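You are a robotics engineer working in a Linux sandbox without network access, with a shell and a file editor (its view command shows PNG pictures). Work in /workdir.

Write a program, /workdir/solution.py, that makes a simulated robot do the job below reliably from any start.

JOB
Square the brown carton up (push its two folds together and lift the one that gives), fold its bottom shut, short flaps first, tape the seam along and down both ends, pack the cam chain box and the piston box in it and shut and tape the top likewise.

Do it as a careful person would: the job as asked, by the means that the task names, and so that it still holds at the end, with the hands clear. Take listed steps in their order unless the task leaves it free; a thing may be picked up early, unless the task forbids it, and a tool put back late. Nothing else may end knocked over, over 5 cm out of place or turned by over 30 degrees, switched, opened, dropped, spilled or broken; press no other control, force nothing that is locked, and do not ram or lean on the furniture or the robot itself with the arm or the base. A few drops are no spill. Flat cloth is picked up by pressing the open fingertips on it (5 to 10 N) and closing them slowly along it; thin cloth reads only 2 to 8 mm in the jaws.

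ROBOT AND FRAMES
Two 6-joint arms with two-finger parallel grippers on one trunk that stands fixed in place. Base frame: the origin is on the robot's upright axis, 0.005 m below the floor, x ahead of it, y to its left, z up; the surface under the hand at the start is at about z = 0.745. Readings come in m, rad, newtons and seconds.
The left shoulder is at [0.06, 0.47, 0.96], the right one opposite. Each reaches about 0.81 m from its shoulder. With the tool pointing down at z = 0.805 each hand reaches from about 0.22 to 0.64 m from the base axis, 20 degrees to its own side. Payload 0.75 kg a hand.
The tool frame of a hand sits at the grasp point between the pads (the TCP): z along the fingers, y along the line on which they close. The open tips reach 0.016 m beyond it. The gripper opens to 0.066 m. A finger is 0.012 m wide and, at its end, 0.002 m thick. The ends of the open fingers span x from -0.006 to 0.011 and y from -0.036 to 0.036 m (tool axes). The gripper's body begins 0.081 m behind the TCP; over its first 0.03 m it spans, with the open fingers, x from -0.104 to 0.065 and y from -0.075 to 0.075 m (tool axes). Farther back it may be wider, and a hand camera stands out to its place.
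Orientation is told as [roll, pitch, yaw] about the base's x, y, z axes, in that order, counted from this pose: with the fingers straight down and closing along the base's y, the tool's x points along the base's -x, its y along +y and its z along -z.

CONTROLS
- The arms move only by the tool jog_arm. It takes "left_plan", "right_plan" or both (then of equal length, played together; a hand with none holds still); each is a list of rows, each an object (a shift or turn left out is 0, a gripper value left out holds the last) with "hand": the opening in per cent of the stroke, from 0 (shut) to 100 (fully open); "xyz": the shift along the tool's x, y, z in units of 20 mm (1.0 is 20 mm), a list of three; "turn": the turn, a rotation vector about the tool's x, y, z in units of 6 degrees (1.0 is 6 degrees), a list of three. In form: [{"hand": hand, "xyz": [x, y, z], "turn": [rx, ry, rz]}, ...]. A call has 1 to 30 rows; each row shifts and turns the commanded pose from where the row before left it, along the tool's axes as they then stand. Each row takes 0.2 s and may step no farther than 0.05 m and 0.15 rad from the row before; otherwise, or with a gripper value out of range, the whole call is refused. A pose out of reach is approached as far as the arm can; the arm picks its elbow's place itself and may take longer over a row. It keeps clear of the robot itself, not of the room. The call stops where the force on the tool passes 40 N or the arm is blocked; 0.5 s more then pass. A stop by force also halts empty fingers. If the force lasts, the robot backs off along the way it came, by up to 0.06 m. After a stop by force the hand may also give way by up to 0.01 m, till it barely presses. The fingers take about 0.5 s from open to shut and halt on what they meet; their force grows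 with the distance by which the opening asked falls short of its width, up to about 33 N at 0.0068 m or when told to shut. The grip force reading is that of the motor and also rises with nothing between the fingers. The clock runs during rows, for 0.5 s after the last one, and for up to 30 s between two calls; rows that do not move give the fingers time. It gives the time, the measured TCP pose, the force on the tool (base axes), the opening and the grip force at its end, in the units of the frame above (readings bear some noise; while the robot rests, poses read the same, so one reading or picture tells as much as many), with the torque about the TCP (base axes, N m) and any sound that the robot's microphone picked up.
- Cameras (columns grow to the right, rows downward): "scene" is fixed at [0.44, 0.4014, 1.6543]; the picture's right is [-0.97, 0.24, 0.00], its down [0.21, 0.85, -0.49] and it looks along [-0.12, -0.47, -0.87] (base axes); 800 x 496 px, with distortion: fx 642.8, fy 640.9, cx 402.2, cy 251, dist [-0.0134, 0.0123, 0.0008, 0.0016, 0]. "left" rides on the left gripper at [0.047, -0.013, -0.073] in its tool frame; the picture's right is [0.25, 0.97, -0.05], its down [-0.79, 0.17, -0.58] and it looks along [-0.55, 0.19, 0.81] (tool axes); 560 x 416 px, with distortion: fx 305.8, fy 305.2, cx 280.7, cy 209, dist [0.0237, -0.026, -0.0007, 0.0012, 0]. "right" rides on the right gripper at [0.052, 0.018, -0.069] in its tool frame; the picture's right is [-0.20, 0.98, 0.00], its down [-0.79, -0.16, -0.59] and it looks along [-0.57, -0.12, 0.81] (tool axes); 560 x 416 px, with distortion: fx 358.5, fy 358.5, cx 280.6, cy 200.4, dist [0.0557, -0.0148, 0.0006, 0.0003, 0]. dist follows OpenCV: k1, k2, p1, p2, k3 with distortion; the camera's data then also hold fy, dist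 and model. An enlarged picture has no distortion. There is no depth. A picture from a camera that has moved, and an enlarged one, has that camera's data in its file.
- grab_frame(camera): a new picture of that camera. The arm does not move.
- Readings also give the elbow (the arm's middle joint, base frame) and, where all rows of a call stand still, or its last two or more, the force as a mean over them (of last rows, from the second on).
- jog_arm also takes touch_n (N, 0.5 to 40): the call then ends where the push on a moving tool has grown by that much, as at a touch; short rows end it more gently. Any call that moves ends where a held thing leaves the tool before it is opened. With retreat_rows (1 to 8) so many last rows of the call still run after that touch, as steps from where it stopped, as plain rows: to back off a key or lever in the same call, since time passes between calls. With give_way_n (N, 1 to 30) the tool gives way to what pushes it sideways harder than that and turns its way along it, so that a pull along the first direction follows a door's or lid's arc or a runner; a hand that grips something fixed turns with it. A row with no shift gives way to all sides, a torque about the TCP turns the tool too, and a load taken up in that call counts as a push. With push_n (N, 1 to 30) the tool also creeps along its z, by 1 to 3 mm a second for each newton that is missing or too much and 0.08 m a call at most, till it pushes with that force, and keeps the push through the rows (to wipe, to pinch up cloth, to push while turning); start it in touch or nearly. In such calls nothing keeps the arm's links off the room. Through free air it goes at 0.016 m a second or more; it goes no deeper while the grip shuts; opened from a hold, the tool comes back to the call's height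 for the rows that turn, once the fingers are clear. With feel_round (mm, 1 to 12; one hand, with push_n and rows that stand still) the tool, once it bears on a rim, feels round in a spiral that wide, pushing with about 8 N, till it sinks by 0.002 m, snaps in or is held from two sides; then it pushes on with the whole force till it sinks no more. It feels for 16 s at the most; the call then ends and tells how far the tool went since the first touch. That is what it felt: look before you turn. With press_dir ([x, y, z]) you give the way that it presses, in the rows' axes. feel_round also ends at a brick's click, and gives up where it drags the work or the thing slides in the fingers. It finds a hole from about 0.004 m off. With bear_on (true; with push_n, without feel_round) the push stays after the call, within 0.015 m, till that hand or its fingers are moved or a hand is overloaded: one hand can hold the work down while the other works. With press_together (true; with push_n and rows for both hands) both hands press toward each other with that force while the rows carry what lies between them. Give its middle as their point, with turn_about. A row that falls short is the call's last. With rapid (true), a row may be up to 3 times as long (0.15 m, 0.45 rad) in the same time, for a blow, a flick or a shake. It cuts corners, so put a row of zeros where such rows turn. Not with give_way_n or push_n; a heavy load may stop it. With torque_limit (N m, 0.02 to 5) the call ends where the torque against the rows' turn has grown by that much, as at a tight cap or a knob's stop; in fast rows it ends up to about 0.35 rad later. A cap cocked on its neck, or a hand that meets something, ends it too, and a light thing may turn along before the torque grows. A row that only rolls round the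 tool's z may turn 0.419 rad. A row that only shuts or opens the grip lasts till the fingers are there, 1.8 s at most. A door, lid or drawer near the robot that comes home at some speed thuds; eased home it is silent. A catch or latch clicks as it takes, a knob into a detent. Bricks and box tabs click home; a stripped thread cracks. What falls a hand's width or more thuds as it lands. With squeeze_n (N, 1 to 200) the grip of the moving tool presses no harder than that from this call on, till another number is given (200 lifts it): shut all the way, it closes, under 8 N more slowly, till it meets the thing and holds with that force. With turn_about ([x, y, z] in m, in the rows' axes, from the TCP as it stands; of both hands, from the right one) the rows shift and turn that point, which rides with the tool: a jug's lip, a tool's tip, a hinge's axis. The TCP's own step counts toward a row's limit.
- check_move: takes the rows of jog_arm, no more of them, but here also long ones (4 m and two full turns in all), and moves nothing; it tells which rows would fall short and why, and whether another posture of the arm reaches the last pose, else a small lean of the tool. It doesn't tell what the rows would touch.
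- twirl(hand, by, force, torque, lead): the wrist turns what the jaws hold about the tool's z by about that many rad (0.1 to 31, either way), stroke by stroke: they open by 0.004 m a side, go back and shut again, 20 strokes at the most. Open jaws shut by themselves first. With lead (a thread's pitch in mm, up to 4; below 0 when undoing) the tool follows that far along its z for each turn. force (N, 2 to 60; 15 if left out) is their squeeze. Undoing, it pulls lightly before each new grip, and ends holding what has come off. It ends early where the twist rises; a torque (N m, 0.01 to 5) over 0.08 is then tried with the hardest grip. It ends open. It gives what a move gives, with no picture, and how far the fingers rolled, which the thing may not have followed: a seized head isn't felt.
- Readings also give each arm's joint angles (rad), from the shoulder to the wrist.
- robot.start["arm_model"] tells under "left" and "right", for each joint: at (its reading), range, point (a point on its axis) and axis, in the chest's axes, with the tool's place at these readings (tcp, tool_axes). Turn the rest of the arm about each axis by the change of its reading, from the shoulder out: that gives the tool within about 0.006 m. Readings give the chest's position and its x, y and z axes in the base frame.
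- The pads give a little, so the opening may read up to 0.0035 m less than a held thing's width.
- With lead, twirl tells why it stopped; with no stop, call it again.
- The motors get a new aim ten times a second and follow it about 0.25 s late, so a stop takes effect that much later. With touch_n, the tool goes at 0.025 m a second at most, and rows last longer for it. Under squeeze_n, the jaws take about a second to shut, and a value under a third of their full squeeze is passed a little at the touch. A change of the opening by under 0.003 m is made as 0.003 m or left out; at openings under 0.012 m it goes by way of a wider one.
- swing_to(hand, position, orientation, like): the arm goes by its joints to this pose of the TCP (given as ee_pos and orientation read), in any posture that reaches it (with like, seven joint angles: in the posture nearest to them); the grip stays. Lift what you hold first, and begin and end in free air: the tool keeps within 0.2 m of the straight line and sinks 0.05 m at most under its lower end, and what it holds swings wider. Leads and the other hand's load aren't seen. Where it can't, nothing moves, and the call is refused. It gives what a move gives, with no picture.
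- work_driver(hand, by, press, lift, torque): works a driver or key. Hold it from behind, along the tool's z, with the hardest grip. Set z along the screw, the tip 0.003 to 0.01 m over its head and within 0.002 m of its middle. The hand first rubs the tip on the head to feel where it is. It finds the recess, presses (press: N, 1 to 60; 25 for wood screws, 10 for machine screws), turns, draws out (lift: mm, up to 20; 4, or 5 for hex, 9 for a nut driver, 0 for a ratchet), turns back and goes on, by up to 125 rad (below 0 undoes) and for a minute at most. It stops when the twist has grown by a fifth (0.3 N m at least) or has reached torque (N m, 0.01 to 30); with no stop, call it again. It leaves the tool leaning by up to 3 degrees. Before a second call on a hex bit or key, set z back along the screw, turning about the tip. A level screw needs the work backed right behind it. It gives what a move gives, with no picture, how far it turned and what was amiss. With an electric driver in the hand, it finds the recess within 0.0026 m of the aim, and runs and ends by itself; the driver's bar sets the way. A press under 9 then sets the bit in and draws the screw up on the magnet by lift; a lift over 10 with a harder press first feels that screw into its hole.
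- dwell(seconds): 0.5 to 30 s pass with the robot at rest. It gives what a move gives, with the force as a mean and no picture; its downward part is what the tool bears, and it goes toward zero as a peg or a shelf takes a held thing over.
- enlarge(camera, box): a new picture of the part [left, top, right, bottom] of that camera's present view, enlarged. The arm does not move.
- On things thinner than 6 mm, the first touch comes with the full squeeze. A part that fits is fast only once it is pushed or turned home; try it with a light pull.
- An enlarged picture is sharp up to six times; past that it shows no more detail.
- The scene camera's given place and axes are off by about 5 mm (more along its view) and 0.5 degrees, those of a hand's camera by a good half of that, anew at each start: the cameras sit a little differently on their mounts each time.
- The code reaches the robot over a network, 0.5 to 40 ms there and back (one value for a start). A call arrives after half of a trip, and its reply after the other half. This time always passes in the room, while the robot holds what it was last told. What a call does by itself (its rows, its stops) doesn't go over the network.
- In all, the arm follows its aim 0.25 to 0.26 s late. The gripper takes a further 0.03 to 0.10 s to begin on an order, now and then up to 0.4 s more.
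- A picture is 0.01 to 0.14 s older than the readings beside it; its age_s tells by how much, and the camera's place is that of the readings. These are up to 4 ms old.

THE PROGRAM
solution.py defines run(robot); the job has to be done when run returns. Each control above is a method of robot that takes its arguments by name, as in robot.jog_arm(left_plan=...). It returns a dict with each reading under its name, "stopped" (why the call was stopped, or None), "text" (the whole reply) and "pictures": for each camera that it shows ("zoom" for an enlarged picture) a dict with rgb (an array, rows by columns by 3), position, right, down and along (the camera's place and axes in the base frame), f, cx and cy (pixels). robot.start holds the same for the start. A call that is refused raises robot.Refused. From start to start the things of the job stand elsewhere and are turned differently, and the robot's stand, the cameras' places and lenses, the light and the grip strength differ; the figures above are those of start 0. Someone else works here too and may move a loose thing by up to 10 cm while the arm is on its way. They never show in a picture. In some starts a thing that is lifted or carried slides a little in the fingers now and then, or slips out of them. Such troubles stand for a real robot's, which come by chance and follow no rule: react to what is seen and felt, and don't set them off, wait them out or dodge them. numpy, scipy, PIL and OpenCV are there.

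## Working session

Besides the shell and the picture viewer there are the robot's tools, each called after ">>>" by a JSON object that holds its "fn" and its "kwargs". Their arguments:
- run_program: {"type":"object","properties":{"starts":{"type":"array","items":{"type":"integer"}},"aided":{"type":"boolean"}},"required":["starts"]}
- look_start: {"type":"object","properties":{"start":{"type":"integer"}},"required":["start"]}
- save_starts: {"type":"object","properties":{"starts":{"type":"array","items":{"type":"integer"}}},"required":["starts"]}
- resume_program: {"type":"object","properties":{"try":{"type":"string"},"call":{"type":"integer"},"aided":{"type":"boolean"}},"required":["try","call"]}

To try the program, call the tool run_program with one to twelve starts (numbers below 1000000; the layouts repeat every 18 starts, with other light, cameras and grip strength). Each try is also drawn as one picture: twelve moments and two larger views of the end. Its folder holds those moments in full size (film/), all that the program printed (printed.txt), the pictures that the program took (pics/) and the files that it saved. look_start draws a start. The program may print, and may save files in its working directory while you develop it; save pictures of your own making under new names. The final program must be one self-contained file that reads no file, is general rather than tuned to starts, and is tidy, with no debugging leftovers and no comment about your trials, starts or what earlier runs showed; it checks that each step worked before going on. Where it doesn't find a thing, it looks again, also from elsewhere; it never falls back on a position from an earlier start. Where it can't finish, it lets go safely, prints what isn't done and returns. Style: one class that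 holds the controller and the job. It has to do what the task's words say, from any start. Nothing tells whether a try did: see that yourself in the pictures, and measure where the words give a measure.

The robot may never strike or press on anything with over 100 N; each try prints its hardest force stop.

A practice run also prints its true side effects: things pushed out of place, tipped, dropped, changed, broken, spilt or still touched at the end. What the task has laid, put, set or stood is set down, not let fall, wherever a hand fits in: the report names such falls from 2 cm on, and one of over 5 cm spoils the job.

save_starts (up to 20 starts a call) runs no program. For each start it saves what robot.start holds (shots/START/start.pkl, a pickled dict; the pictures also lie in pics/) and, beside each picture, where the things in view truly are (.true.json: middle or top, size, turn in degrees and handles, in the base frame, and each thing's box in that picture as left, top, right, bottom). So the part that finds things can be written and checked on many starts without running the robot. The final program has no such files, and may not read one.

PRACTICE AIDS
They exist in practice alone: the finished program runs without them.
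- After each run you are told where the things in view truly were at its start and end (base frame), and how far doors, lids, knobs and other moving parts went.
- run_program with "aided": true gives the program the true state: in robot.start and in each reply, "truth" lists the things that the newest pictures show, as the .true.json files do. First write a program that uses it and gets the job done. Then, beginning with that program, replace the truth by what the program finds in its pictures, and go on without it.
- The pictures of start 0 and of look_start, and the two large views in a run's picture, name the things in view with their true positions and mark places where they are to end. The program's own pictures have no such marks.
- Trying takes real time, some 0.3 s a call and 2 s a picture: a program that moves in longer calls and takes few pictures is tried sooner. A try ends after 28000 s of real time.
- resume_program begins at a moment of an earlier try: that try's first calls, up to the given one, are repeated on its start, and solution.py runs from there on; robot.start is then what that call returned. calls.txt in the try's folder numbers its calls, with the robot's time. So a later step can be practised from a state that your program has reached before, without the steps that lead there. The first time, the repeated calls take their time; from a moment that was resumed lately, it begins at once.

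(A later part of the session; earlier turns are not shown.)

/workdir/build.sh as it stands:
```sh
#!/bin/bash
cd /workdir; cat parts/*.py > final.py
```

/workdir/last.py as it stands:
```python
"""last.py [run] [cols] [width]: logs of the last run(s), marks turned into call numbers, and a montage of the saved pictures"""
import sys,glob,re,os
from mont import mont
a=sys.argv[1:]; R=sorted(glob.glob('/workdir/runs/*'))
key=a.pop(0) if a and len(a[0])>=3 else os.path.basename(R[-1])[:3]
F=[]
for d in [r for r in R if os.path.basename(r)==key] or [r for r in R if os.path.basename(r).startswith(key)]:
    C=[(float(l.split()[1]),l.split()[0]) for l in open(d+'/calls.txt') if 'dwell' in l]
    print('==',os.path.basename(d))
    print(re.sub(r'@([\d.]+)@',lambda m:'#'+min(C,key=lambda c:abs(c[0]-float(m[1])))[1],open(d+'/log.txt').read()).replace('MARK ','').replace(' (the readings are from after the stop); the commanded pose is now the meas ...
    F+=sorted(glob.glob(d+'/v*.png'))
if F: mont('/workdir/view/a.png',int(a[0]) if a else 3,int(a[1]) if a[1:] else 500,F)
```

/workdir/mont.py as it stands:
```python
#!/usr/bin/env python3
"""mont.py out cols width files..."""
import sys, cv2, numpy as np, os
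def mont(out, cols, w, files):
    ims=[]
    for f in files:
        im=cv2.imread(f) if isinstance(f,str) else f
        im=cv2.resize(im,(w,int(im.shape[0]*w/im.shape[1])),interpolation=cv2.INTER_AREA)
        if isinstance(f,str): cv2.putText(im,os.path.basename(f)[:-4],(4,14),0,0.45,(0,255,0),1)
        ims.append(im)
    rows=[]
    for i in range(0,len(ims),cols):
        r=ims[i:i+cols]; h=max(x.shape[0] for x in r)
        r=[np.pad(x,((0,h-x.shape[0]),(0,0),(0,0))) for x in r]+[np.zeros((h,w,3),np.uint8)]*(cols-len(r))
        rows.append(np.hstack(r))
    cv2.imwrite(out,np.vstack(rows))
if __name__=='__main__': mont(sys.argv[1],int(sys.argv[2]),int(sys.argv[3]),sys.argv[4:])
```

>>> {"fn": "run_program", "kwargs": {"starts": [39,40,42,43,45,47,48,50,52,53,8,55], "aided": true}}

```text
start 39: the program ran to its end; ended at 1442 s after 717 calls; force stops 0; side effects: none; picture: runs/086_start39/film.png
truly, at the start (base frame, m): brown carton middle [0.43, -0.106, 0.733], turned -80.0 degrees; cam chain box middle [0.368, 0.182, 0.745], turned -74.0 degrees; brown carton inside top [0.386, -0.114, 0.82], turned -80.0 degrees; piston box middle [0.574, 0.228, 0.756], turned -116.0 degrees; brown carton front bottom flap middle [0.338, -0.123, 0.733], turned to 0.0 degrees (shut 90.0, open 0.0); brown carton left bottom flap middle [0.335, -0.087, 0.74], turned to 0.0 degrees (shut 90.0, open 0.0); brown carton back bottom flap middle [0.368, -0.29, 0.743], turned to 0.0 degrees (shut 90.0, open 0.0); brown carton left wall middle [0.424, -0.071, 0.74], turned to 2.0 degrees (shut 90.0, open 0.0); brown carton back wall middle [0.46, -0.273, 0.743], turned to 178.0 degrees (shut 90.0, open 0.0); brown carton right bottom flap middle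 [0.378, -0.324, 0.736], turned to -0.0 degrees (shut 90.0, open 0.0); brown carton right wall middle [0.466, -0.308, 0.736], turned to 2.0 degrees (shut 90.0, open 0.0); brown carton front top flap middle [0.522, -0.089, 0.733], turned to 0.0 degrees (shut 90.0, open 0.0); brown carton left top flap middle [0.512, -0.056, 0.74], turned to 0.0 degrees (shut 90.0, open 0.0); brown carton back top flap middle [0.552, -0.257, 0.743], turned to 0.0 degrees (shut 90.0, open 0.0); brown carton right top flap middle [0.555, -0.292, 0.736], turned to -0.0 degrees (shut 90.0, open 0.0); red tape gun middle [0.442, -0.512, 0.761], turned 15.0 degrees
truly, at the end (base frame, m): brown carton middle [0.461, -0.016, 0.784], turned -48.0 degrees; red tape gun middle [0.455, -0.5, 0.761], turned 20.0 degrees
truly, parts that move: brown carton front bottom flap turns from 90 (shut) to 0 (open) degrees: 0 at the start, 0 to 90.3 on the way, 90 at the end; brown carton left bottom flap turns from 90 (shut) to 0 (open) degrees: 0 at the start, 0 to 149.6 on the way, 89.7 at the end; brown carton back bottom flap turns from 90 (shut) to 0 (open) degrees: 0 at the start, 0 to 90.3 on the way, 90 at the end; brown carton left wall turns from 90 (shut) to 0 (open) degrees: 2 at the start, 2 to 131.6 on the way, 88.4 at the end; brown carton back wall turns from 90 (shut) to 0 (open) degrees: 178 at the start, 48.4 to 178 on the way, 91.6 at the end; brown carton right bottom flap turns from 90 (shut) to 0 (open) degrees: -0 at the start, -0 to 147.5 on the way, 89.7 at the end; brown carton right wall turns from 90 (shut) to 0 (open) degrees: 2 at the start, 2 to 131.6 on the way, 88.4 at the end; brown carton front top flap turns from 90 (shut) to 0 (open) degrees: 0 at the start, 0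 to 90.3 on the way, 90.3 at the end

start 40: the program ran to its end; ended at 1545 s after 774 calls; force stops 0; side effects: none; picture: runs/086_start40/film.png
truly, at the start (base frame, m): brown carton middle [0.372, -0.147, 0.743], turned -98.0 degrees; cam chain box middle [0.385, 0.217, 0.755], turned 124.0 degrees; brown carton inside top [0.328, -0.141, 0.83], turned -98.0 degrees; piston box middle [0.521, 0.166, 0.767], turned 78.0 degrees; brown carton left bottom flap middle [0.288, -0.1, 0.75], turned to 0.0 degrees (shut 90.0, open 0.0); brown carton left wall middle [0.377, -0.112, 0.75], turned to 2.0 degrees (shut 90.0, open 0.0); brown carton front bottom flap middle [0.279, -0.134, 0.743], turned to 0.0 degrees (shut 90.0, open 0.0); brown carton left top flap middle [0.466, -0.125, 0.75], turned to 0.0 degrees (shut 90.0, open 0.0); brown carton front top flap middle [0.465, -0.16, 0.743], turned to 0.0 degrees (shut 90.0, open 0.0); brown carton back bottom flap middle [0.255, -0.302, 0.753], turned to 0.0 degrees (shut 90.0, open 0.0); brown carton back wall middle [0.348, -0.315, 0.753], turned to 178.0 degrees (shut 90.0, open 0.0); brown carton back top flap middle [0.441, -0.329, 0.753], turned to 0.0 degrees (shut 90.0, open 0.0)
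truly, at the end (base frame, m): brown carton middle [0.455, -0.016, 0.794], turned -49.0 degrees; red tape gun middle [0.449, -0.56, 0.771], turned 1.0 degrees; blue work t-shirt middle [0.531, -0.806, 0.787], its own corners (two of the hem, then the upper outer ends) [[0.473, -0.895, 0.743], [0.496, -0.867, 0.743], [0.554, -0.908, 0.772], [0.54, -0.905, 0.745]], the middle of its top edge [0.562, -0.752, 0.821], 12% lying open
truly, parts that move: brown carton left bottom flap turns from 90 (shut) to 0 (open) degrees: 0 at the start, 0 to 151 on the way, 89.7 at the end; brown carton left wall turns from 90 (shut) to 0 (open) degrees: 2 at the start, 2 to 132.1 on the way, 87.8 at the end; brown carton front bottom flap turns from 90 (shut) to 0 (open) degrees: 0 at the start, 0 to 90.3 on the way, 90 at the end; brown carton left top flap turns from 90 (shut) to 0 (open) degrees: 0 at the start, 0 to 151.6 on the way, 92.5 at the end; brown carton front top flap turns from 90 (shut) to 0 (open) degrees: 0 at the start, -0.2 to 90.1 on the way, 90.1 at the end; brown carton back bottom flap turns from 90 (shut) to 0 (open) degrees: 0 at the start, 0 to 90.2 on the way, 90 at the end; brown carton back wall turns from 90 (shut) to 0 (open) degrees: 178 at the start, 47.9 to 178 on the way, 92.2 at the end; brown carton back top flap turns from 90 (shut) to 0 (open) degrees: 0 at the start, -1.9 to 90.3 on the way, 90.2 at the end

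start 42: the program ran to its end; ended at 1541 s after 785 calls; force stops 0; side effects: none; picture: runs/086_start42/film.png
truly, at the start (base frame, m): brown carton middle [0.392, -0.082, 0.745], turned -64.0 degrees; cam chain box middle [0.279, 0.212, 0.757], turned -91.0 degrees; brown carton inside top [0.352, -0.101, 0.831], turned -64.0 degrees; piston box middle [0.379, 0.214, 0.769], turned 114.0 degrees; brown carton left bottom flap middle [0.295, -0.09, 0.752], turned to 0.0 degrees (shut 90.0, open 0.0); brown carton front bottom flap middle [0.307, -0.123, 0.745], turned to 0.0 degrees (shut 90.0, open 0.0); brown carton left wall middle [0.376, -0.05, 0.752], turned to 2.0 degrees (shut 90.0, open 0.0); brown carton left top flap middle [0.457, -0.011, 0.752], turned to 0.0 degrees (shut 90.0, open 0.0); brown carton back bottom flap middle [0.382, -0.276, 0.754], turned to 0.0 degrees (shut 90.0, open 0.0); brown carton front top flap middle [0.476, -0.04, 0.745], turned to 0.0 degrees (shut 90.0, open 0.0); brown carton back wall middle [0.467, -0.234, 0.754], turned to 178.0 degrees (shut 90.0, open 0.0); brown carton back top flap middle [0.551, -0.193, 0.754], turned to 0.0 degrees (shut 90.0, open 0.0); carton leaflet middle [0.751, -0.053, 0.876], turned -77.0 degrees
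truly, at the end (base frame, m): brown carton middle [0.46, -0.011, 0.795], turned -48.0 degrees; red tape gun middle [0.468, -0.511, 0.772], turned 8.0 degrees; yellow towel middle [0.537, 0.454, 0.775], its own corners [[0.5, 0.445, 0.748], [0.448, 0.373, 0.766], [0.556, 0.338, 0.802], [0.598, 0.571, 0.762]], 26% lying open; blue towel tub middle [0.514, 0.451, 0.771], turned -85.0 degrees
truly, parts that move: brown carton left bottom flap turns from 90 (shut) to 0 (open) degrees: 0 at the start, 0 to 147.6 on the way, 89.7 at the end; brown carton front bottom flap turns from 90 (shut) to 0 (open) degrees: 0 at the start, 0 to 90.3 on the way, 90 at the end; brown carton left wall turns from 90 (shut) to 0 (open) degrees: 2 at the start, 2 to 131.2 on the way, 88.2 at the end; brown carton left top flap turns from 90 (shut) to 0 (open) degrees: 0 at the start, 0 to 153.7 on the way, 93.9 at the end; brown carton back bottom flap turns from 90 (shut) to 0 (open) degrees: 0 at the start, 0 to 90.3 on the way, 90 at the end; brown carton front top flap turns from 90 (shut) to 0 (open) degrees: 0 at the start, -0.1 to 90.4 on the way, 90.4 at the end; brown carton back wall turns from 90 (shut) to 0 (open) degrees: 178 at the start, 48.8 to 178 on the way, 91.8 at the end; brown carton back top flap turns from 90 (shut) to 0 (open) degrees: 0 at the start, -2 to 90.3 on the way, 90.2 at the end

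start 43: the program ran to its end; ended at 1601 s after 786 calls; force stops 0; side effects: none; picture: runs/086_start43/film.png
truly, at the start (base frame, m): brown carton middle [0.41, -0.241, 0.746], turned -112.0 degrees; cam chain box middle [0.371, -0.027, 0.758], turned 129.0 degrees; brown carton inside top [0.369, -0.224, 0.833], turned -112.0 degrees; piston box middle [0.475, -0.024, 0.769], turned -16.0 degrees; brown carton back wall middle [0.348, -0.399, 0.756], turned to 178.0 degrees (shut 90.0, open 0.0); brown carton back bottom flap middle [0.26, -0.364, 0.756], turned to 0.0 degrees (shut 90.0, open 0.0); brown carton back top flap middle [0.435, -0.433, 0.756], turned to 0.0 degrees (shut 90.0, open 0.0); brown carton front bottom flap middle [0.323, -0.206, 0.746], turned to 0.0 degrees (shut 90.0, open 0.0); brown carton left wall middle [0.423, -0.208, 0.753], turned to 2.0 degrees (shut 90.0, open 0.0); brown carton left bottom flap middle [0.339, -0.175, 0.753], turned to 0.0 degrees (shut 90.0, open 0.0); brown carton front top flap middle [0.497, -0.275, 0.746], turned to 0.0 degrees (shut 90.0, open 0.0); brown carton left top flap middle [0.507, -0.241, 0.753], turned to 0.0 degrees (shut 90.0, open 0.0); carton leaflet middle [0.714, -0.404, 0.877], turned -118.0 degrees
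truly, at the end (base frame, m): brown carton middle [0.464, -0.015, 0.797], turned -50.0 degrees; red tape gun middle [0.322, -0.706, 0.773], turned -15.0 degrees
truly, parts that move: brown carton back wall turns from 90 (shut) to 0 (open) degrees: 178 at the start, 47.6 to 178 on the way, 92 at the end; brown carton back bottom flap turns from 90 (shut) to 0 (open) degrees: 0 at the start, 0 to 90.3 on the way, 90 at the end; brown carton back top flap turns from 90 (shut) to 0 (open) degrees: 0 at the start, -2.5 to 90.3 on the way, 90.2 at the end; brown carton front bottom flap turns from 90 (shut) to 0 (open) degrees: 0 at the start, 0 to 90.3 on the way, 90 at the end; brown carton left wall turns from 90 (shut) to 0 (open) degrees: 2 at the start, 2 to 132.4 on the way, 88 at the end; brown carton left bottom flap turns from 90 (shut) to 0 (open) degrees: 0 at the start, 0 to 149.2 on the way, 89.7 at the end; brown carton front top flap turns from 90 (shut) to 0 (open) degrees: 0 at the start, 0 to 90.3 on the way, 90.3 at the end; brown carton left top flap turns from 90 (shut) to 0 (open) degrees: 0 at the start, 0 to 152.2 on the way, 93 at the end

start 45: the program ran to its end; ended at 1493 s after 745 calls; force stops 0; side effects: none; picture: runs/086_start45/film.png
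truly, at the start (base frame, m): brown carton middle [0.443, -0.109, 0.743], turned -85.0 degrees; cam chain box middle [0.352, 0.145, 0.755], turned 153.0 degrees; brown carton inside top [0.398, -0.114, 0.83], turned -85.0 degrees; piston box middle [0.432, 0.219, 0.767], turned -69.0 degrees; brown carton left bottom flap middle [0.35, -0.083, 0.75], turned to 0.0 degrees (shut 90.0, open 0.0); brown carton front bottom flap middle [0.349, -0.118, 0.743], turned to 0.0 degrees (shut 90.0, open 0.0); brown carton left wall middle [0.439, -0.074, 0.75], turned to 2.0 degrees (shut 90.0, open 0.0); brown carton back bottom flap middle [0.365, -0.287, 0.753], turned to 0.0 degrees (shut 90.0, open 0.0); brown carton right bottom flap middle [0.372, -0.322, 0.746], turned to -0.0 degrees (shut 90.0, open 0.0); brown carton left top flap middle [0.529, -0.066, 0.75], turned to 0.0 degrees (shut 90.0, open 0.0); brown carton back wall middle [0.458, -0.279, 0.753], turned to 178.0 degrees (shut 90.0, open 0.0); brown carton front top flap middle [0.536, -0.101, 0.743], turned to 0.0 degrees (shut 90.0, open 0.0); brown carton right wall middle [0.461, -0.314, 0.746], turned to 2.0 degrees (shut 90.0, open 0.0)
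truly, at the end (base frame, m): brown carton middle [0.459, -0.012, 0.794], turned -49.0 degrees
truly, parts that move: brown carton left bottom flap turns from 90 (shut) to 0 (open) degrees: 0 at the start, 0 to 147.3 on the way, 89.7 at the end; brown carton front bottom flap turns from 90 (shut) to 0 (open) degrees: 0 at the start, 0 to 90.3 on the way, 90 at the end; brown carton left wall turns from 90 (shut) to 0 (open) degrees: 2 at the start, 2 to 132.3 on the way, 88 at the end; brown carton back bottom flap turns from 90 (shut) to 0 (open) degrees: 0 at the start, 0 to 90.3 on the way, 90 at the end; brown carton right bottom flap turns from 90 (shut) to 0 (open) degrees: -0 at the start, -0 to 147.8 on the way, 89.7 at the end; brown carton left top flap turns from 90 (shut) to 0 (open) degrees: 0 at the start, 0 to 152.2 on the way, 92.9 at the end; brown carton back wall turns from 90 (shut) to 0 (open) degrees: 178 at the start, 47.7 to 178 on the way, 92 at the end; brown carton front top flap turns from 90 (shut) to 0 (open) degrees: 0 at the start, 0 to 90.3 on the way, 90.3 at the end

start 47: the program ran to its end; ended at 1400 s after 697 calls; force stops 0; side effects: none; picture: runs/086_start47/film.png
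truly, at the start (base frame, m): brown carton middle [0.381, -0.018, 0.737], turned -85.0 degrees; cam chain box middle [0.256, 0.292, 0.749], turned -129.0 degrees; brown carton inside top [0.337, -0.023, 0.824], turned -85.0 degrees; piston box middle [0.37, 0.272, 0.761], turned 125.0 degrees; brown carton front bottom flap middle [0.288, -0.027, 0.737], turned to 0.0 degrees (shut 90.0, open 0.0); brown carton left bottom flap middle [0.289, 0.008, 0.744], turned to 0.0 degrees (shut 90.0, open 0.0); brown carton left wall middle [0.378, 0.017, 0.744], turned to 2.0 degrees (shut 90.0, open 0.0); brown carton back bottom flap middle [0.304, -0.196, 0.747], turned to 0.0 degrees (shut 90.0, open 0.0); brown carton back wall middle [0.398, -0.187, 0.747], turned to 178.0 degrees (shut 90.0, open 0.0); brown carton right bottom flap middle [0.311, -0.231, 0.74], turned to -0.0 degrees (shut 90.0, open 0.0); brown carton right wall middle [0.401, -0.223, 0.74], turned to 2.0 degrees (shut 90.0, open 0.0); brown carton front top flap middle [0.475, -0.009, 0.737], turned to 0.0 degrees (shut 90.0, open 0.0); brown carton left top flap middle [0.468, 0.025, 0.744], turned to 0.0 degrees (shut 90.0, open 0.0); brown carton back top flap middle [0.491, -0.178, 0.747], turned to 0.0 degrees (shut 90.0, open 0.0); brown carton right top flap middle [0.49, -0.214, 0.74], turned to -0.0 degrees (shut 90.0, open 0.0)
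truly, at the end (base frame, m): brown carton middle [0.465, -0.016, 0.788], turned -49.0 degrees; yellow towel middle [0.459, 0.583, 0.766], its own corners [[0.422, 0.566, 0.74], [0.383, 0.484, 0.759], [0.429, 0.525, 0.768], [0.51, 0.718, 0.762]], 25% lying open; blue towel tub middle [0.433, 0.574, 0.765], turned -75.0 degrees
truly, parts that move: brown carton front bottom flap turns from 90 (shut) to 0 (open) degrees: 0 at the start, 0 to 90.4 on the way, 90 at the end; brown carton left bottom flap turns from 90 (shut) to 0 (open) degrees: 0 at the start, 0 to 151.7 on the way, 89.7 at the end; brown carton left wall turns from 90 (shut) to 0 (open) degrees: 2 at the start, 2 to 132.7 on the way, 88 at the end; brown carton back bottom flap turns from 90 (shut) to 0 (open) degrees: 0 at the start, 0 to 90.3 on the way, 90 at the end; brown carton back wall turns from 90 (shut) to 0 (open) degrees: 178 at the start, 47.3 to 178 on the way, 92 at the end; brown carton right bottom flap turns from 90 (shut) to 0 (open) degrees: -0 at the start, -0 to 148 on the way, 89.7 at the end; brown carton right wall turns from 90 (shut) to 0 (open) degrees: 2 at the start, 2 to 132.7 on the way, 88 at the end; brown carton front top flap turns from 90 (shut) to 0 (open) degrees: 0 at the start, -0.2 to 90.3 on the way, 90.3 at the end

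start 48: the program ran to its end; ended at 1438 s after 705 calls; force stops 0; side effects: none; picture: runs/086_start48/film.png
truly, at the start (base frame, m): brown carton middle [0.467, -0.086, 0.747], turned -106.0 degrees; cam chain box middle [0.379, 0.217, 0.759], turned 36.0 degrees; brown carton inside top [0.424, -0.074, 0.833], turned -106.0 degrees; piston box middle [0.533, 0.221, 0.771], turned 130.0 degrees; brown carton back bottom flap middle [0.329, -0.223, 0.757], turned to 0.0 degrees (shut 90.0, open 0.0); brown carton front bottom flap middle [0.377, -0.06, 0.747], turned to 0.0 degrees (shut 90.0, open 0.0); brown carton left bottom flap middle [0.39, -0.027, 0.754], turned to 0.0 degrees (shut 90.0, open 0.0); brown carton back wall middle [0.419, -0.249, 0.757], turned to 178.0 degrees (shut 90.0, open 0.0); brown carton left wall middle [0.477, -0.053, 0.754], turned to 2.0 degrees (shut 90.0, open 0.0); brown carton back top flap middle [0.509, -0.276, 0.757], turned to 0.0 degrees (shut 90.0, open 0.0); brown carton front top flap middle [0.557, -0.113, 0.747], turned to 0.0 degrees (shut 90.0, open 0.0); brown carton left top flap middle [0.563, -0.078, 0.754], turned to 0.0 degrees (shut 90.0, open 0.0)
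truly, at the end (base frame, m): brown carton middle [0.468, -0.012, 0.797], turned -49.0 degrees; red tape gun middle [0.503, -0.474, 0.774], turned 0.0 degrees
truly, parts that move: brown carton back bottom flap turns from 90 (shut) to 0 (open) degrees: 0 at the start, 0 to 90.3 on the way, 90 at the end; brown carton front bottom flap turns from 90 (shut) to 0 (open) degrees: 0 at the start, 0 to 90.3 on the way, 90 at the end; brown carton left bottom flap turns from 90 (shut) to 0 (open) degrees: 0 at the start, 0 to 146.9 on the way, 89.7 at the end; brown carton back wall turns from 90 (shut) to 0 (open) degrees: 178 at the start, 47.9 to 178 on the way, 92.2 at the end; brown carton left wall turns from 90 (shut) to 0 (open) degrees: 2 at the start, 2 to 132.1 on the way, 87.8 at the end; brown carton back top flap turns from 90 (shut) to 0 (open) degrees: 0 at the start, -2.9 to 90.3 on the way, 90.2 at the end; brown carton front top flap turns from 90 (shut) to 0 (open) degrees: 0 at the start, 0 to 90.3 on the way, 90.3 at the end; brown carton left top flap turns from 90 (shut) to 0 (open) degrees: 0 at the start, 0 to 151.9 on the way, 92.7 at the end

start 50: the program ran to its end; ended at 1514 s after 760 calls; force stops 0; side effects: none; picture: runs/086_start50/film.png
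truly, at the start (base frame, m): brown carton middle [0.39, -0.14, 0.749], turned -87.0 degrees; cam chain box middle [0.37, 0.198, 0.761], turned -102.0 degrees; brown carton inside top [0.346, -0.142, 0.836], turned -87.0 degrees; piston box middle [0.479, 0.224, 0.773], turned -32.0 degrees; brown carton left bottom flap middle [0.299, -0.11, 0.756], turned to 0.0 degrees (shut 90.0, open 0.0); brown carton front bottom flap middle [0.297, -0.145, 0.749], turned to 0.0 degrees (shut 90.0, open 0.0); brown carton left wall middle [0.389, -0.105, 0.756], turned to 2.0 degrees (shut 90.0, open 0.0); brown carton back bottom flap middle [0.305, -0.314, 0.759], turned to 0.0 degrees (shut 90.0, open 0.0); brown carton back wall middle [0.398, -0.31, 0.759], turned to 178.0 degrees (shut 90.0, open 0.0); brown carton left top flap middle [0.479, -0.101, 0.756], turned to 0.0 degrees (shut 90.0, open 0.0); brown carton front top flap middle [0.484, -0.136, 0.749], turned to 0.0 degrees (shut 90.0, open 0.0); brown carton back top flap middle [0.492, -0.306, 0.759], turned to 0.0 degrees (shut 90.0, open 0.0)
truly, at the end (base frame, m): brown carton middle [0.459, -0.014, 0.8], turned -49.0 degrees; red tape gun middle [0.44, -0.502, 0.776], turned -14.0 degrees; blue work t-shirt middle [0.591, -0.744, 0.793], its own corners (two of the hem, then the upper outer ends) [[0.542, -0.839, 0.749], [0.563, -0.809, 0.749], [0.624, -0.843, 0.778], [0.61, -0.842, 0.751]], the middle of its top edge [0.616, -0.688, 0.826], 13% lying open
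truly, parts that move: brown carton left bottom flap turns from 90 (shut) to 0 (open) degrees: 0 at the start, 0 to 148.8 on the way, 89.7 at the end; brown carton front bottom flap turns from 90 (shut) to 0 (open) degrees: 0 at the start, 0 to 90.3 on the way, 90 at the end; brown carton left wall turns from 90 (shut) to 0 (open) degrees: 2 at the start, 2 to 130.5 on the way, 87.9 at the end; brown carton back bottom flap turns from 90 (shut) to 0 (open) degrees: 0 at the start, 0 to 90.3 on the way, 90 at the end; brown carton back wall turns from 90 (shut) to 0 (open) degrees: 178 at the start, 49.5 to 178 on the way, 92.1 at the end; brown carton left top flap turns from 90 (shut) to 0 (open) degrees: 0 at the start, 0 to 153.4 on the way, 93.7 at the end; brown carton front top flap turns from 90 (shut) to 0 (open) degrees: 0 at the start, 0 to 90.3 on the way, 90.3 at the end; brown carton back top flap turns from 90 (shut) to 0 (open) degrees: 0 at the start, -1.2 to 90.3 on the way, 90.2 at the end

start 52: the program ran to its end; ended at 1704 s after 891 calls; force stops 0; side effects: none; picture: runs/086_start52/film.png
truly, at the start (base frame, m): brown carton middle [0.411, -0.143, 0.75], turned -78.0 degrees; cam chain box middle [0.353, 0.13, 0.761], turned 103.0 degrees; brown carton inside top [0.368, -0.152, 0.837], turned -78.0 degrees; piston box middle [0.489, 0.237, 0.773], turned 22.0 degrees; brown carton left bottom flap middle [0.316, -0.128, 0.757], turned to 0.0 degrees (shut 90.0, open 0.0); brown carton front bottom flap middle [0.32, -0.163, 0.75], turned to 0.0 degrees (shut 90.0, open 0.0); brown carton left wall middle [0.404, -0.108, 0.757], turned to 2.0 degrees (shut 90.0, open 0.0); brown carton back bottom flap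 middle [0.356, -0.329, 0.76], turned to 0.0 degrees (shut 90.0, open 0.0); brown carton left top flap middle [0.491, -0.089, 0.757], turned to 0.0 degrees (shut 90.0, open 0.0); brown carton front top flap middle [0.503, -0.122, 0.75], turned to 0.0 degrees (shut 90.0, open 0.0); brown carton back wall middle [0.448, -0.309, 0.76], turned to 178.0 degrees (shut 90.0, open 0.0); brown carton back top flap middle [0.539, -0.288, 0.76], turned to 0.0 degrees (shut 90.0, open 0.0)
truly, at the end (base frame, m): brown carton middle [0.468, -0.017, 0.801], turned -51.0 degrees; red tape gun middle [0.473, -0.507, 0.777], turned -21.0 degrees; blue work t-shirt middle [0.493, -0.755, 0.791], its own corners (two of the hem, then the upper outer ends) [[0.433, -0.846, 0.75], [0.457, -0.818, 0.75], [0.514, -0.857, 0.778], [0.5, -0.855, 0.752]], the middle of its top edge [0.525, -0.691, 0.814], 13% lying open
truly, parts that move: brown carton left bottom flap turns from 90 (shut) to 0 (open) degrees: 0 at the start, 0 to 149.4 on the way, 89.7 at the end; brown carton front bottom flap turns from 90 (shut) to 0 (open) degrees: 0 at the start, 0 to 90.3 on the way, 90 at the end; brown carton left wall turns from 90 (shut) to 0 (open) degrees: 2 at the start, 2 to 132.2 on the way, 87.9 at the end; brown carton back bottom flap turns from 90 (shut) to 0 (open) degrees: 0 at the start, 0 to 90.3 on the way, 90 at the end; brown carton left top flap turns from 90 (shut) to 0 (open) degrees: 0 at the start, 0 to 153.6 on the way, 93.7 at the end; brown carton front top flap turns from 90 (shut) to 0 (open) degrees: 0 at the start, 0 to 90.3 on the way, 90.3 at the end; brown carton back wall turns from 90 (shut) to 0 (open) degrees: 178 at the start, 47.8 to 178 on the way, 92.1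 at the end; brown carton back top flap turns from 90 (shut) to 0 (open) degrees: 0 at the start, -2.6 to 90.3 on the way, 90.2 at the end

start 53: the program ran to its end; ended at 1476 s after 736 calls; force stops 0; side effects: none; picture: runs/086_start53/film.png
truly, at the start (base frame, m): brown carton middle [0.446, -0.138, 0.732], turned -94.0 degrees; cam chain box middle [0.485, 0.074, 0.743], turned -92.0 degrees; brown carton inside top [0.402, -0.134, 0.818], turned -94.0 degrees; piston box middle [0.594, 0.092, 0.755], turned 120.0 degrees; brown carton back bottom flap middle [0.34, -0.3, 0.742], turned to 0.0 degrees (shut 90.0, open 0.0); brown carton front bottom flap middle [0.353, -0.13, 0.732], turned to 0.0 degrees (shut 90.0, open 0.0); brown carton left bottom flap middle [0.359, -0.096, 0.739], turned to 0.0 degrees (shut 90.0, open 0.0); brown carton back wall middle [0.433, -0.307, 0.742], turned to 178.0 degrees (shut 90.0, open 0.0); brown carton left wall middle [0.449, -0.103, 0.739], turned to 2.0 degrees (shut 90.0, open 0.0); brown carton back top flap middle [0.527, -0.314, 0.742], turned to 0.0 degrees (shut 90.0, open 0.0); brown carton front top flap middle [0.54, -0.145, 0.732], turned to 0.0 degrees (shut 90.0, open 0.0); brown carton left top flap middle [0.539, -0.11, 0.739], turned to 0.0 degrees (shut 90.0, open 0.0); red tape gun middle [0.399, -0.57, 0.759], turned 6.0 degrees
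truly, at the end (base frame, m): brown carton middle [0.46, -0.014, 0.782], turned -49.0 degrees; red tape gun middle [0.411, -0.569, 0.759], turned 7.0 degrees
truly, parts that move: brown carton back bottom flap turns from 90 (shut) to 0 (open) degrees: 0 at the start, 0 to 90.3 on the way, 90 at the end; brown carton front bottom flap turns from 90 (shut) to 0 (open) degrees: 0 at the start, 0 to 90.3 on the way, 90 at the end; brown carton left bottom flap turns from 90 (shut) to 0 (open) degrees: 0 at the start, 0 to 150 on the way, 89.7 at the end; brown carton back wall turns from 90 (shut) to 0 (open) degrees: 178 at the start, 48.2 to 178 on the way, 92.1 at the end; brown carton left wall turns from 90 (shut) to 0 (open) degrees: 2 at the start, 2 to 131.8 on the way, 87.9 at the end; brown carton back top flap turns from 90 (shut) to 0 (open) degrees: 0 at the start, -1.8 to 90.3 on the way, 90.2 at the end; brown carton front top flap turns from 90 (shut) to 0 (open) degrees: 0 at the start, 0 to 90.3 on the way, 90.3 at the end; brown carton left top flap turns from 90 (shut) to 0 (open) degrees: 0 at the start, 0 to 150.2 on the way, 91.7 at the end

start 8: the program ran to its end; ended at 1458 s after 738 calls; force stops 0; side effects: none; picture: runs/086_start8/film.png
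truly, at the start (base frame, m): brown carton middle [0.419, -0.091, 0.752], turned -81.0 degrees; cam chain box middle [0.359, 0.222, 0.763], turned -66.0 degrees; brown carton inside top [0.375, -0.098, 0.838], turned -81.0 degrees; piston box middle [0.459, 0.171, 0.774], turned 125.0 degrees; brown carton left bottom flap middle [0.324, -0.07, 0.758], turned to 0.0 degrees (shut 90.0, open 0.0); brown carton front bottom flap middle [0.326, -0.106, 0.752], turned to 0.0 degrees (shut 90.0, open 0.0); brown carton left wall middle [0.413, -0.056, 0.758], turned to 2.0 degrees (shut 90.0, open 0.0); brown carton back bottom flap middle [0.353, -0.273, 0.761], turned to 0.0 degrees (shut 90.0, open 0.0); brown carton right bottom flap middle [0.362, -0.307, 0.755], turned to -0.0 degrees (shut 90.0, open 0.0); brown carton back wall middle [0.446, -0.258, 0.761], turned to 178.0 degrees (shut 90.0, open 0.0); brown carton left top flap middle [0.502, -0.042, 0.758], turned to 0.0 degrees (shut 90.0, open 0.0); brown carton front top flap middle [0.511, -0.076, 0.752], turned to 0.0 degrees (shut 90.0, open 0.0); brown carton right wall middle [0.451, -0.293, 0.755], turned to 2.0 degrees (shut 90.0, open 0.0); brown carton back top flap middle [0.538, -0.244, 0.761], turned to 0.0 degrees (shut 90.0, open 0.0); brown carton right top flap middle [0.54, -0.279, 0.755], turned to -0.0 degrees (shut 90.0, open 0.0)
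truly, at the end (base frame, m): brown carton middle [0.464, -0.01, 0.802], turned -49.0 degrees; red tape gun middle [0.491, -0.48, 0.779], turned 32.0 degrees; blue towel tub middle [0.558, 0.457, 0.782], turned -85.0 degrees
truly, parts that move: brown carton left bottom flap turns from 90 (shut) to 0 (open) degrees: 0 at the start, 0 to 148.3 on the way, 89.7 at the end; brown carton front bottom flap turns from 90 (shut) to 0 (open) degrees: 0 at the start, 0 to 90.3 on the way, 90 at the end; brown carton left wall turns from 90 (shut) to 0 (open) degrees: 2 at the start, 2 to 132.5 on the way, 88.1 at the end; brown carton back bottom flap turns from 90 (shut) to 0 (open) degrees: 0 at the start, 0 to 90.3 on the way, 90 at the end; brown carton right bottom flap turns from 90 (shut) to 0 (open) degrees: -0 at the start, -0 to 147.6 on the way, 89.7 at the end; brown carton back wall turns from 90 (shut) to 0 (open) degrees: 178 at the start, 47.5 to 178 on the way, 91.9 at the end; brown carton left top flap turns from 90 (shut) to 0 (open) degrees: 0 at the start, 0 to 151.2 on the way, 92.3 at the end; brown carton front top flap turns from 90 (shut) to 0 (open) degrees: 0 at the start, 0 to 90.3 on the way, 90.3 at the end

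start 55: the program ran to its end; ended at 1597 s after 835 calls; force stops 0; side effects: none; picture: runs/086_start55/film.png
truly, at the start (base frame, m): cam chain box middle [0.376, 0.102, 0.76], turned 91.0 degrees; brown carton inside top [0.461, -0.232, 0.835], turned -125.0 degrees; piston box middle [0.536, 0.017, 0.772], turned 150.0 degrees; brown carton back bottom flap middle [0.322, -0.342, 0.758], turned to 0.0 degrees (shut 90.0, open 0.0); brown carton right bottom flap middle [0.305, -0.373, 0.752], turned to -0.0 degrees (shut 90.0, open 0.0); brown carton back wall middle [0.399, -0.397, 0.758], turned to 178.0 degrees (shut 90.0, open 0.0); brown carton right wall middle [0.378, -0.425, 0.752], turned to 2.0 degrees (shut 90.0, open 0.0); brown carton left bottom flap middle [0.444, -0.177, 0.755], turned to 0.0 degrees (shut 90.0, open 0.0); brown carton front bottom flap middle [0.42, -0.204, 0.749], turned to 0.0 degrees (shut 90.0, open 0.0); brown carton back top flap middle [0.475, -0.451, 0.758], turned to 0.0 degrees (shut 90.0, open 0.0); brown carton right top flap middle [0.452, -0.477, 0.752], turned to -0.0 degrees (shut 90.0, open 0.0); brown carton left wall middle [0.517, -0.229, 0.755], turned to 2.0 degrees (shut 90.0, open 0.0); brown carton front top flap middle [0.573, -0.312, 0.749], turned to 0.0 degrees (shut 90.0, open 0.0); brown carton left top flap middle [0.591, -0.282, 0.755], turned to 0.0 degrees (shut 90.0, open 0.0)
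truly, at the end (base frame, m): brown carton middle [0.461, -0.015, 0.799], turned -49.0 degrees; red tape gun middle [0.451, -0.691, 0.776], turned 27.0 degrees
truly, parts that move: brown carton back bottom flap turns from 90 (shut) to 0 (open) degrees: 0 at the start, 0 to 90.3 on the way, 90 at the end; brown carton right bottom flap turns from 90 (shut) to 0 (open) degrees: -0 at the start, -0 to 147.6 on the way, 89.7 at the end; brown carton back wall turns from 90 (shut) to 0 (open) degrees: 178 at the start, 47.3 to 178 on the way, 92 at the end; brown carton right wall turns from 90 (shut) to 0 (open) degrees: 2 at the start, 2 to 132.7 on the way, 88 at the end; brown carton left bottom flap turns from 90 (shut) to 0 (open) degrees: 0 at the start, 0 to 146.5 on the way, 89.7 at the end; brown carton front bottom flap turns from 90 (shut) to 0 (open) degrees: 0 at the start, 0 to 90.3 on the way, 90 at the end; brown carton back top flap turns from 90 (shut) to 0 (open) degrees: 0 at the start, -2.7 to 90.3 on the way, 90.2 at the end; brown carton right top flap turns from 90 (shut) to 0 (open) degrees: -0 at the start, -0 to 146.7 on the way, 90.3 at the end
```

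```bash
cd /workdir; cat > sm.sh <<'E'
#!/bin/bash
# summary of a dev run: troubles and weakest tape readings
for d in /workdir/runs/$1_start*; do echo "== ${d##*start} $(grep -o "tape([^)]*)" $d/log.txt | awk '{print $13,$14,$15,$16}' | tr '\n' ' ')"; grep -v "^MARK\|packed and taped" $d/log.txt | cut -c1-${2:-230}; done
E
chmod +x sm.sh; ./sm.sh 086
```

```text
== 39 66 60 23 25) 62 54 28 32) 
== 40 61 64 26 22) 56 57 26 22) 
FAIL ['park_box:1276', 'pick_box:1229', 'confirm:1099']  cam85 cam86(0 0 0 0) cam75    l(2 0 -2)(-9 7 5)N r(0 0 0)(0 0 0)N  
Trouble: the cam chain box is no longer where it was.
FAIL ['pack:1323', 'lay_in:1309', 'pick_box:1237', 'play:642']  cam84 cam84 cam84(0 0 0 0) cam88    l(0 0 0)(6 -1 -1)N r(0 0 0)(-2 0 -2)N  
Trouble: a move was stopped (stopped in row 5 (left hand): the held thing left the tool; the commanded pose is now the measured one).
== 42 48 45 28 29) 43 44 31 30) 
FAIL ['park_box:1276', 'pick_box:1234']  cam70 cam68(3 0 11 1) cam46    l(2 0 -2)(-2 3 5)N r(1 0 0)(0 -3 -0)N  
Trouble: the fingers missed the cam chain box.
== 43 49 52 26 23) 41 38 29 37) 
FAIL ['park_box:1275', 'parking:1272']     l(-2 1 -1)(0 0 -10)N r(0 0 0)(1 -1 1)N  
Trouble: there is no room for the cam chain box.
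FAIL ['park_box:1275', 'parking:1272']  car90(2 2 3 0)    l(3 2 3)(-8 17 0)N r(-1 0 2)(2 -1 5)N w2 b[0 0 0 0] t[0 0 0 0] 
Trouble: there is no room for the cam chain box.
FAIL ['park_box:1275', 'parking:1272']  car91(2 3 3 0)    l(0 1 -0)(-11 21 -2)N r(0 1 0)(2 -1 5)N  
Trouble: there is no room for the cam chain box.
FAIL ['park_box:1275', 'parking:1272']  car89(2 2 3 0)    l(1 -2 4)(-9 19 -1)N r(-1 0 -1)(2 -2 4)N  
Trouble: there is no room for the cam chain box.
== 45 58 54 34 41) 55 50 54 47) 
== 47 74 70 38 35) 70 70 36 33) 
== 48 104 97 nan nan) 98 98 nan nan) 
== 50 83 79 19 21) 74 68 26 25) 
FAIL ['park_box:1276', 'pick_box:1229', 'confirm:1099']  cam83 cam83(-1 0 0 0) cam92    l(0 -1 -1)(-2 2 4)N r(0 0 0)(0 0 0)N  
Trouble: the cam chain box is no longer where it was.
== 52 61 58 24 24) 60 56 29 25) 
FAIL ['shut_and_tape:1690', 'tape_seam:1660']  89(172 6 27)E(1 2 -8) 92(137 7 -48)E(1 3 -9) 88(137 6 -48)E(2 0 -8) 92(136 7 -47)E(2 0 -8) 90(137 4 -46) 94(137 5 -51)E(2 2 -8) 90(137 3 -51) 92(136 4 -44)E(2 -1 -8) 91(137 4 -47) 93(
Trouble: the tape does not stick to the far end.
== 53 84 82 36 30) 81 78 42 44) 
== 55 54 52 nan nan) 47 44 nan nan) 
== 8 60 56 37 nan) 61 56 nan nan) 
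```

```bash
cd /workdir && cat vw.py last.py | head -60; ls runs/086_start40 | head -30; python3 - <<'E'
import cv2,glob,numpy as np
I=[]
for r in ('086_start40','084_start31','077_start4','086_start43'):
    f=sorted(glob.glob(f'runs/{r}/v*_fail.png')); print(r,f)
    I.append(cv2.imread(f[-1 if '43' not in r else 0]))
I=[cv2.resize(i,(700,434)) for i in I]
cv2.imwrite('view/a.png',np.vstack([np.hstack(I[:2]),np.hstack(I[2:])]))
E
```

```text
"""recorded views: load(run) -> list of (view, state, stack); ctl(state) -> controller"""
import os; os.system('/workdir/build.sh')
from dev import *
from mont import mont
def load(run):
    o=[]
    for v,st,stack in loadall(glob.glob(f'/workdir/runs/{run}*/views.pkl')[0] if '_' not in run else f'/workdir/runs/{run}/views.pkl'):
        v=SimpleNamespace(**v)
        for k in ('rgb','filled','clear'): setattr(v,k,cv2.imdecode(getattr(v,k),-1))
        v.st,v.stack,v.edges,v.near=st,stack,None,.33; o.append(v)
    return o
def ctl(st,cls=CartonPacker):
    c=cls.__new__(cls); c.base=dict(DRAWN_BASE); c.__dict__.update(copy.deepcopy(st)); return c
def marks(run): return loadall(f'/workdir/runs/{run}/marks.pkl')
def TT(st,name): return next((t for n,t in st['TT'].items() if n.endswith(name)),None)
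def bgr(v,mask=True):
    im=v.rgb[...,::-1].copy()
    if mask: cv2.drawContours(im,cv2.findContours(v.clear,cv2.RETR_LIST,1)[0],-1,(255,0,255),1)
    return im
def dots(im,v,P,col=(0,255,0),k=1,o=0):
    for p in ((project(v,P)[0]-o+.5)*k-.5).round().astype(int):
        if 0<=p[0]<im.shape[1] and 0<=p[1]<im.shape[0]: im[p[1],p[0]]=col
    return im
def ortho(v,o,a,b,w,h,res):
    xs,ys=np.meshgrid(np.arange(-w,w,res),np.arange(-h,h,res)); px=project(v,o+xs[...,None]*a+ys[...,None]*b)[0].astype('f4')
    im=cv2.remap(v.rgb[...,::-1],px[...,0],px[...,1],cv2.INTER_CUBIC)
    for t in np.arange(-.3,.3,.01):
        n=round(t*100); L=10 if n%5==0 else 4
        cv2.line(im,(round((t+w)/res),0),(round((t+w)/res),L),(0,255,0)); cv2.line(im,(0,round((t+h)/res)),(L,round((t+h)/res)),(0,255,0))
        if n%5==0: cv2.putText(im,str(n),(round((t+w)/res),22),0,.35,(0,255,0)); cv2.putText(im,str(n),(12,round((t+h)/res)),0,.35,(0,255,0))
    return im
def surveyed(run):
    V=[v for v in load(run) if 'survey' in v.stack]; st=marks(run)[0]; c=ctl(st)
    for v in V: c.locate(v)
    return V,st,c
def draw(v,shape=None,edges=True):
    im=bgr(v,False)
    if edges: im[edge_distances(v).min(0)==0]=(255,255,0)
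    if shape is not None:
        sh,way,w,sl=sighted(v,shape); e=project(v,shape[0][sh,:2])[0]; near,cl=support(v,e[:,0],way,2.2*sl); e[:,0]=2*e[:,0]-e[:,1]
        for (a,b),n,c in zip(e,near,cl):
            if c: cv2.line(im,(a*16).astype(int),(b*16).astype(int),(0,255,0) if n>0 else (0,0,255),1,8,4)
    return im
def groups(run):
    """consecutive views taken in the same innermost job method"""
    G=[]
    for v in load(run):
        key=tuple(n for n in v.stack if n not in('f','view_from','snap','close_up','look','<listcomp>','attempt','run','<lambda>'))
        if G and G[-1][0]==key and G[-1][1][-1].camera!='scene': G[-1][1].append(v)
        else: G.append((key,[v]))
    return G
def crop(im,v,p,r):
    u,d=project(v,p); w=int(r*v.focal[0]/d); return cv2.getRectSubPix(im,(2*w,int(1.5*w)),tuple(map(float,u)))
def stock(run):
    """calibrated survey of a run: controller, above, aslant, points (cached)"""
    V=[v for v in load(run) if 'survey' in v.stack]; V=V[:[v.camera for v in V].index('scene')+1]; c=ctl(V[-1].st,Dev); c.DRY=False; c.line=''
    top=[v for v in V if 'overview' in v.stack or v.camera=='scene']; rest=[v for v in V if not any(v is t for t in top)]; f=f'/tmp/cal_{run}.pkl'
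    if not os.path.exists(f): P=c.calibrate(top+rest); pickle.dump((P,c.offset,c.base,c.mount,[(v.eye,v.axes) for v in V]),open(f,'wb'))
    P,c.offset,c.base,c.mount,E=pickle.load(open(f,'rb'))
    for v,e in zip(V,E): v.eye,v.axes=e
calls.txt
film
film.png
log.txt
marks.pkl
pics
printed.txt
solution.py
start.pkl
v00_fail.png
v01_fail.png
views.pkl
086_start40 ['runs/086_start40/v00_fail.png', 'runs/086_start40/v01_fail.png']
084_start31 ['runs/084_start31/v00_fail.png']
077_start4 ['runs/077_start4/v00_fail.png']
086_start43 ['runs/086_start43/v00_fail.png', 'runs/086_start43/v01_fail.png', 'runs/086_start43/v02_fail.png', 'runs/086_start43/v03_fail.png']
```

View /workdir/view/a.png

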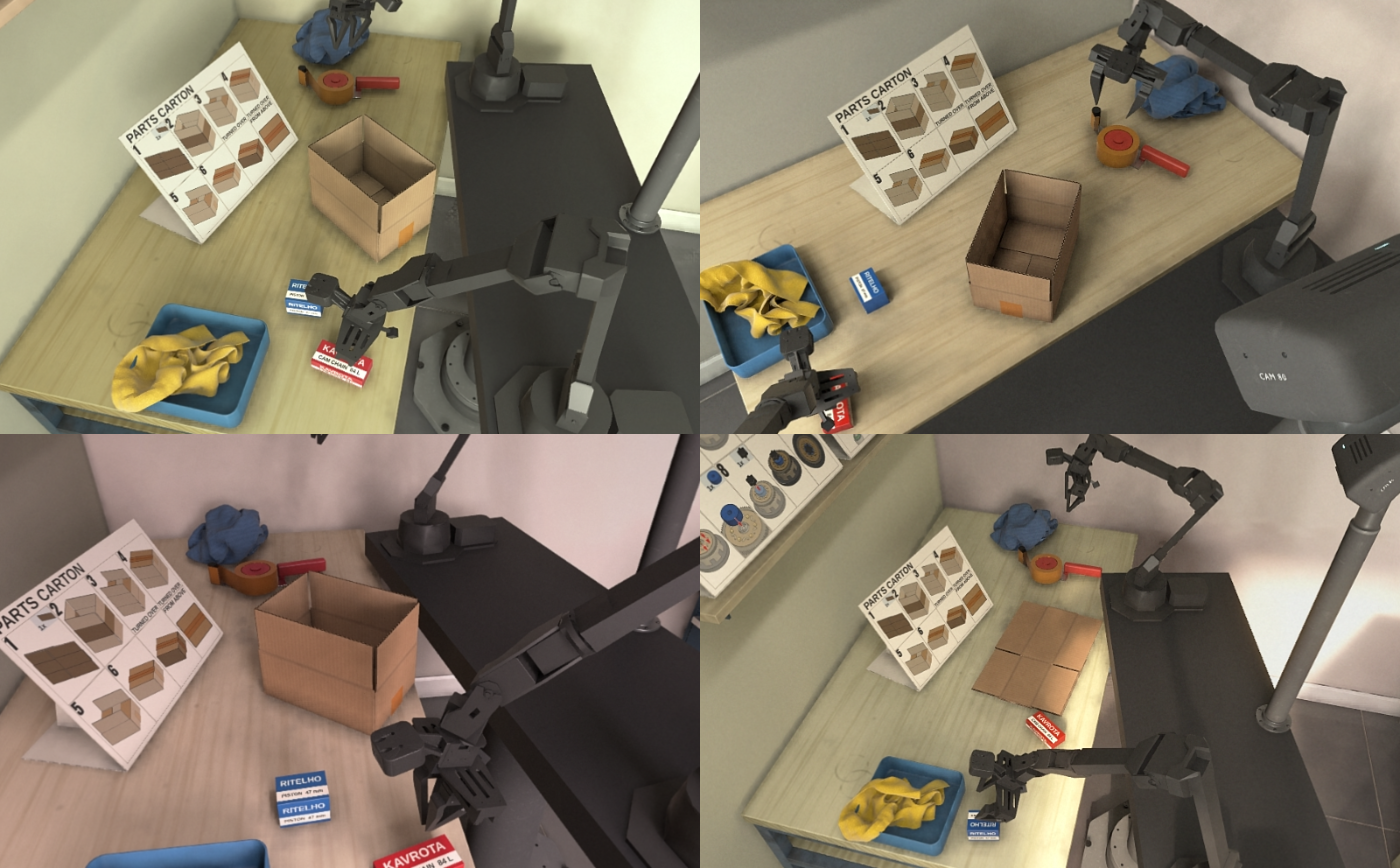

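```bash
cd /workdir && cat t_park.py; tail -8 vw.py; cat mont.py | head -20; df -h /workdir | tail -1; du -sh runs
```

```text
"""t_park.py N..: plan view of the table map and the parking places (states from t_survey)"""
from vw import *
ims=[]
for a in sys.argv[1:]:
    c=ctl(marks(a)[0] if '_' in a else pickle.load(open(f'/tmp/st_{a}.pkl','rb')),Dev); c.DRY=False
    im=np.full((330,520,3),255,'u1'); px=lambda P:np.c_[(.75-P[:,1])*500,(.8-P[:,0])*500].astype(int)
    def rect(b,col): cv2.polylines(im,[cv2.convexHull(px(placed(box_shape(b[2]),b)[0][:,0]))],True,col)
    for p in px(c.taken): cv2.circle(im,p,1,(120,120,120),-1)
    for n in ('carton','leaflet',*BOXES): rect(c.blocks[n],(0,160,0))
    if c.T('tub'): rect(tblock(c.T('tub')),(255,0,0))
    if hasattr(c,'work_room'):
        for b in c.work_room(): rect(b,(0,200,255))
    t=time.time(); o=''
    for n in list(BOXES)[::-1]:
        if not c.is_aside(c.blocks[n]):
            try: c.blocks[n]=b=c.parking(n); rect(b,(0,0,255)); o+=n[0]+fm(b[0][:2]*1e3)
            except RuntimeError as e: o+=str(e)
    cv2.putText(im,f'{a} x{c.bench_x:.3f} {o} {time.time()-t:.0f}s',(5,322),0,.5,(0,0,0)); ims.append(im)
mont('view/a.png',3,480,ims)
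def stock(run):
    """calibrated survey of a run: controller, above, aslant, points (cached)"""
    V=[v for v in load(run) if 'survey' in v.stack]; V=V[:[v.camera for v in V].index('scene')+1]; c=ctl(V[-1].st,Dev); c.DRY=False; c.line=''
    top=[v for v in V if 'overview' in v.stack or v.camera=='scene']; rest=[v for v in V if not any(v is t for t in top)]; f=f'/tmp/cal_{run}.pkl'
    if not os.path.exists(f): P=c.calibrate(top+rest); pickle.dump((P,c.offset,c.base,c.mount,[(v.eye,v.axes) for v in V]),open(f,'wb'))
    P,c.offset,c.base,c.mount,E=pickle.load(open(f,'rb'))
    for v,e in zip(V,E): v.eye,v.axes=e
    return c,top,rest,P
#!/usr/bin/env python3
"""mont.py out cols width files..."""
import sys, cv2, numpy as np, os
def mont(out, cols, w, files):
    ims=[]
    for f in files:
        im=cv2.imread(f) if isinstance(f,str) else f
        im=cv2.resize(im,(w,int(im.shape[0]*w/im.shape[1])),interpolation=cv2.INTER_AREA)
        if isinstance(f,str): cv2.putText(im,os.path.basename(f)[:-4],(4,14),0,0.45,(0,255,0),1)
        ims.append(im)
    rows=[]
    for i in range(0,len(ims),cols):
        r=ims[i:i+cols]; h=max(x.shape[0] for x in r)
        r=[np.pad(x,((0,h-x.shape[0]),(0,0),(0,0))) for x in r]+[np.zeros((h,w,3),np.uint8)]*(cols-len(r))
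        rows.append(np.hstack(r))
    cv2.imwrite(out,np.vstack(rows))
if __name__=='__main__': mont(sys.argv[1],int(sys.argv[2]),int(sys.argv[3]),sys.argv[4:])
/dev/vda        252G   13G   69G  16% /
10G	runs
```

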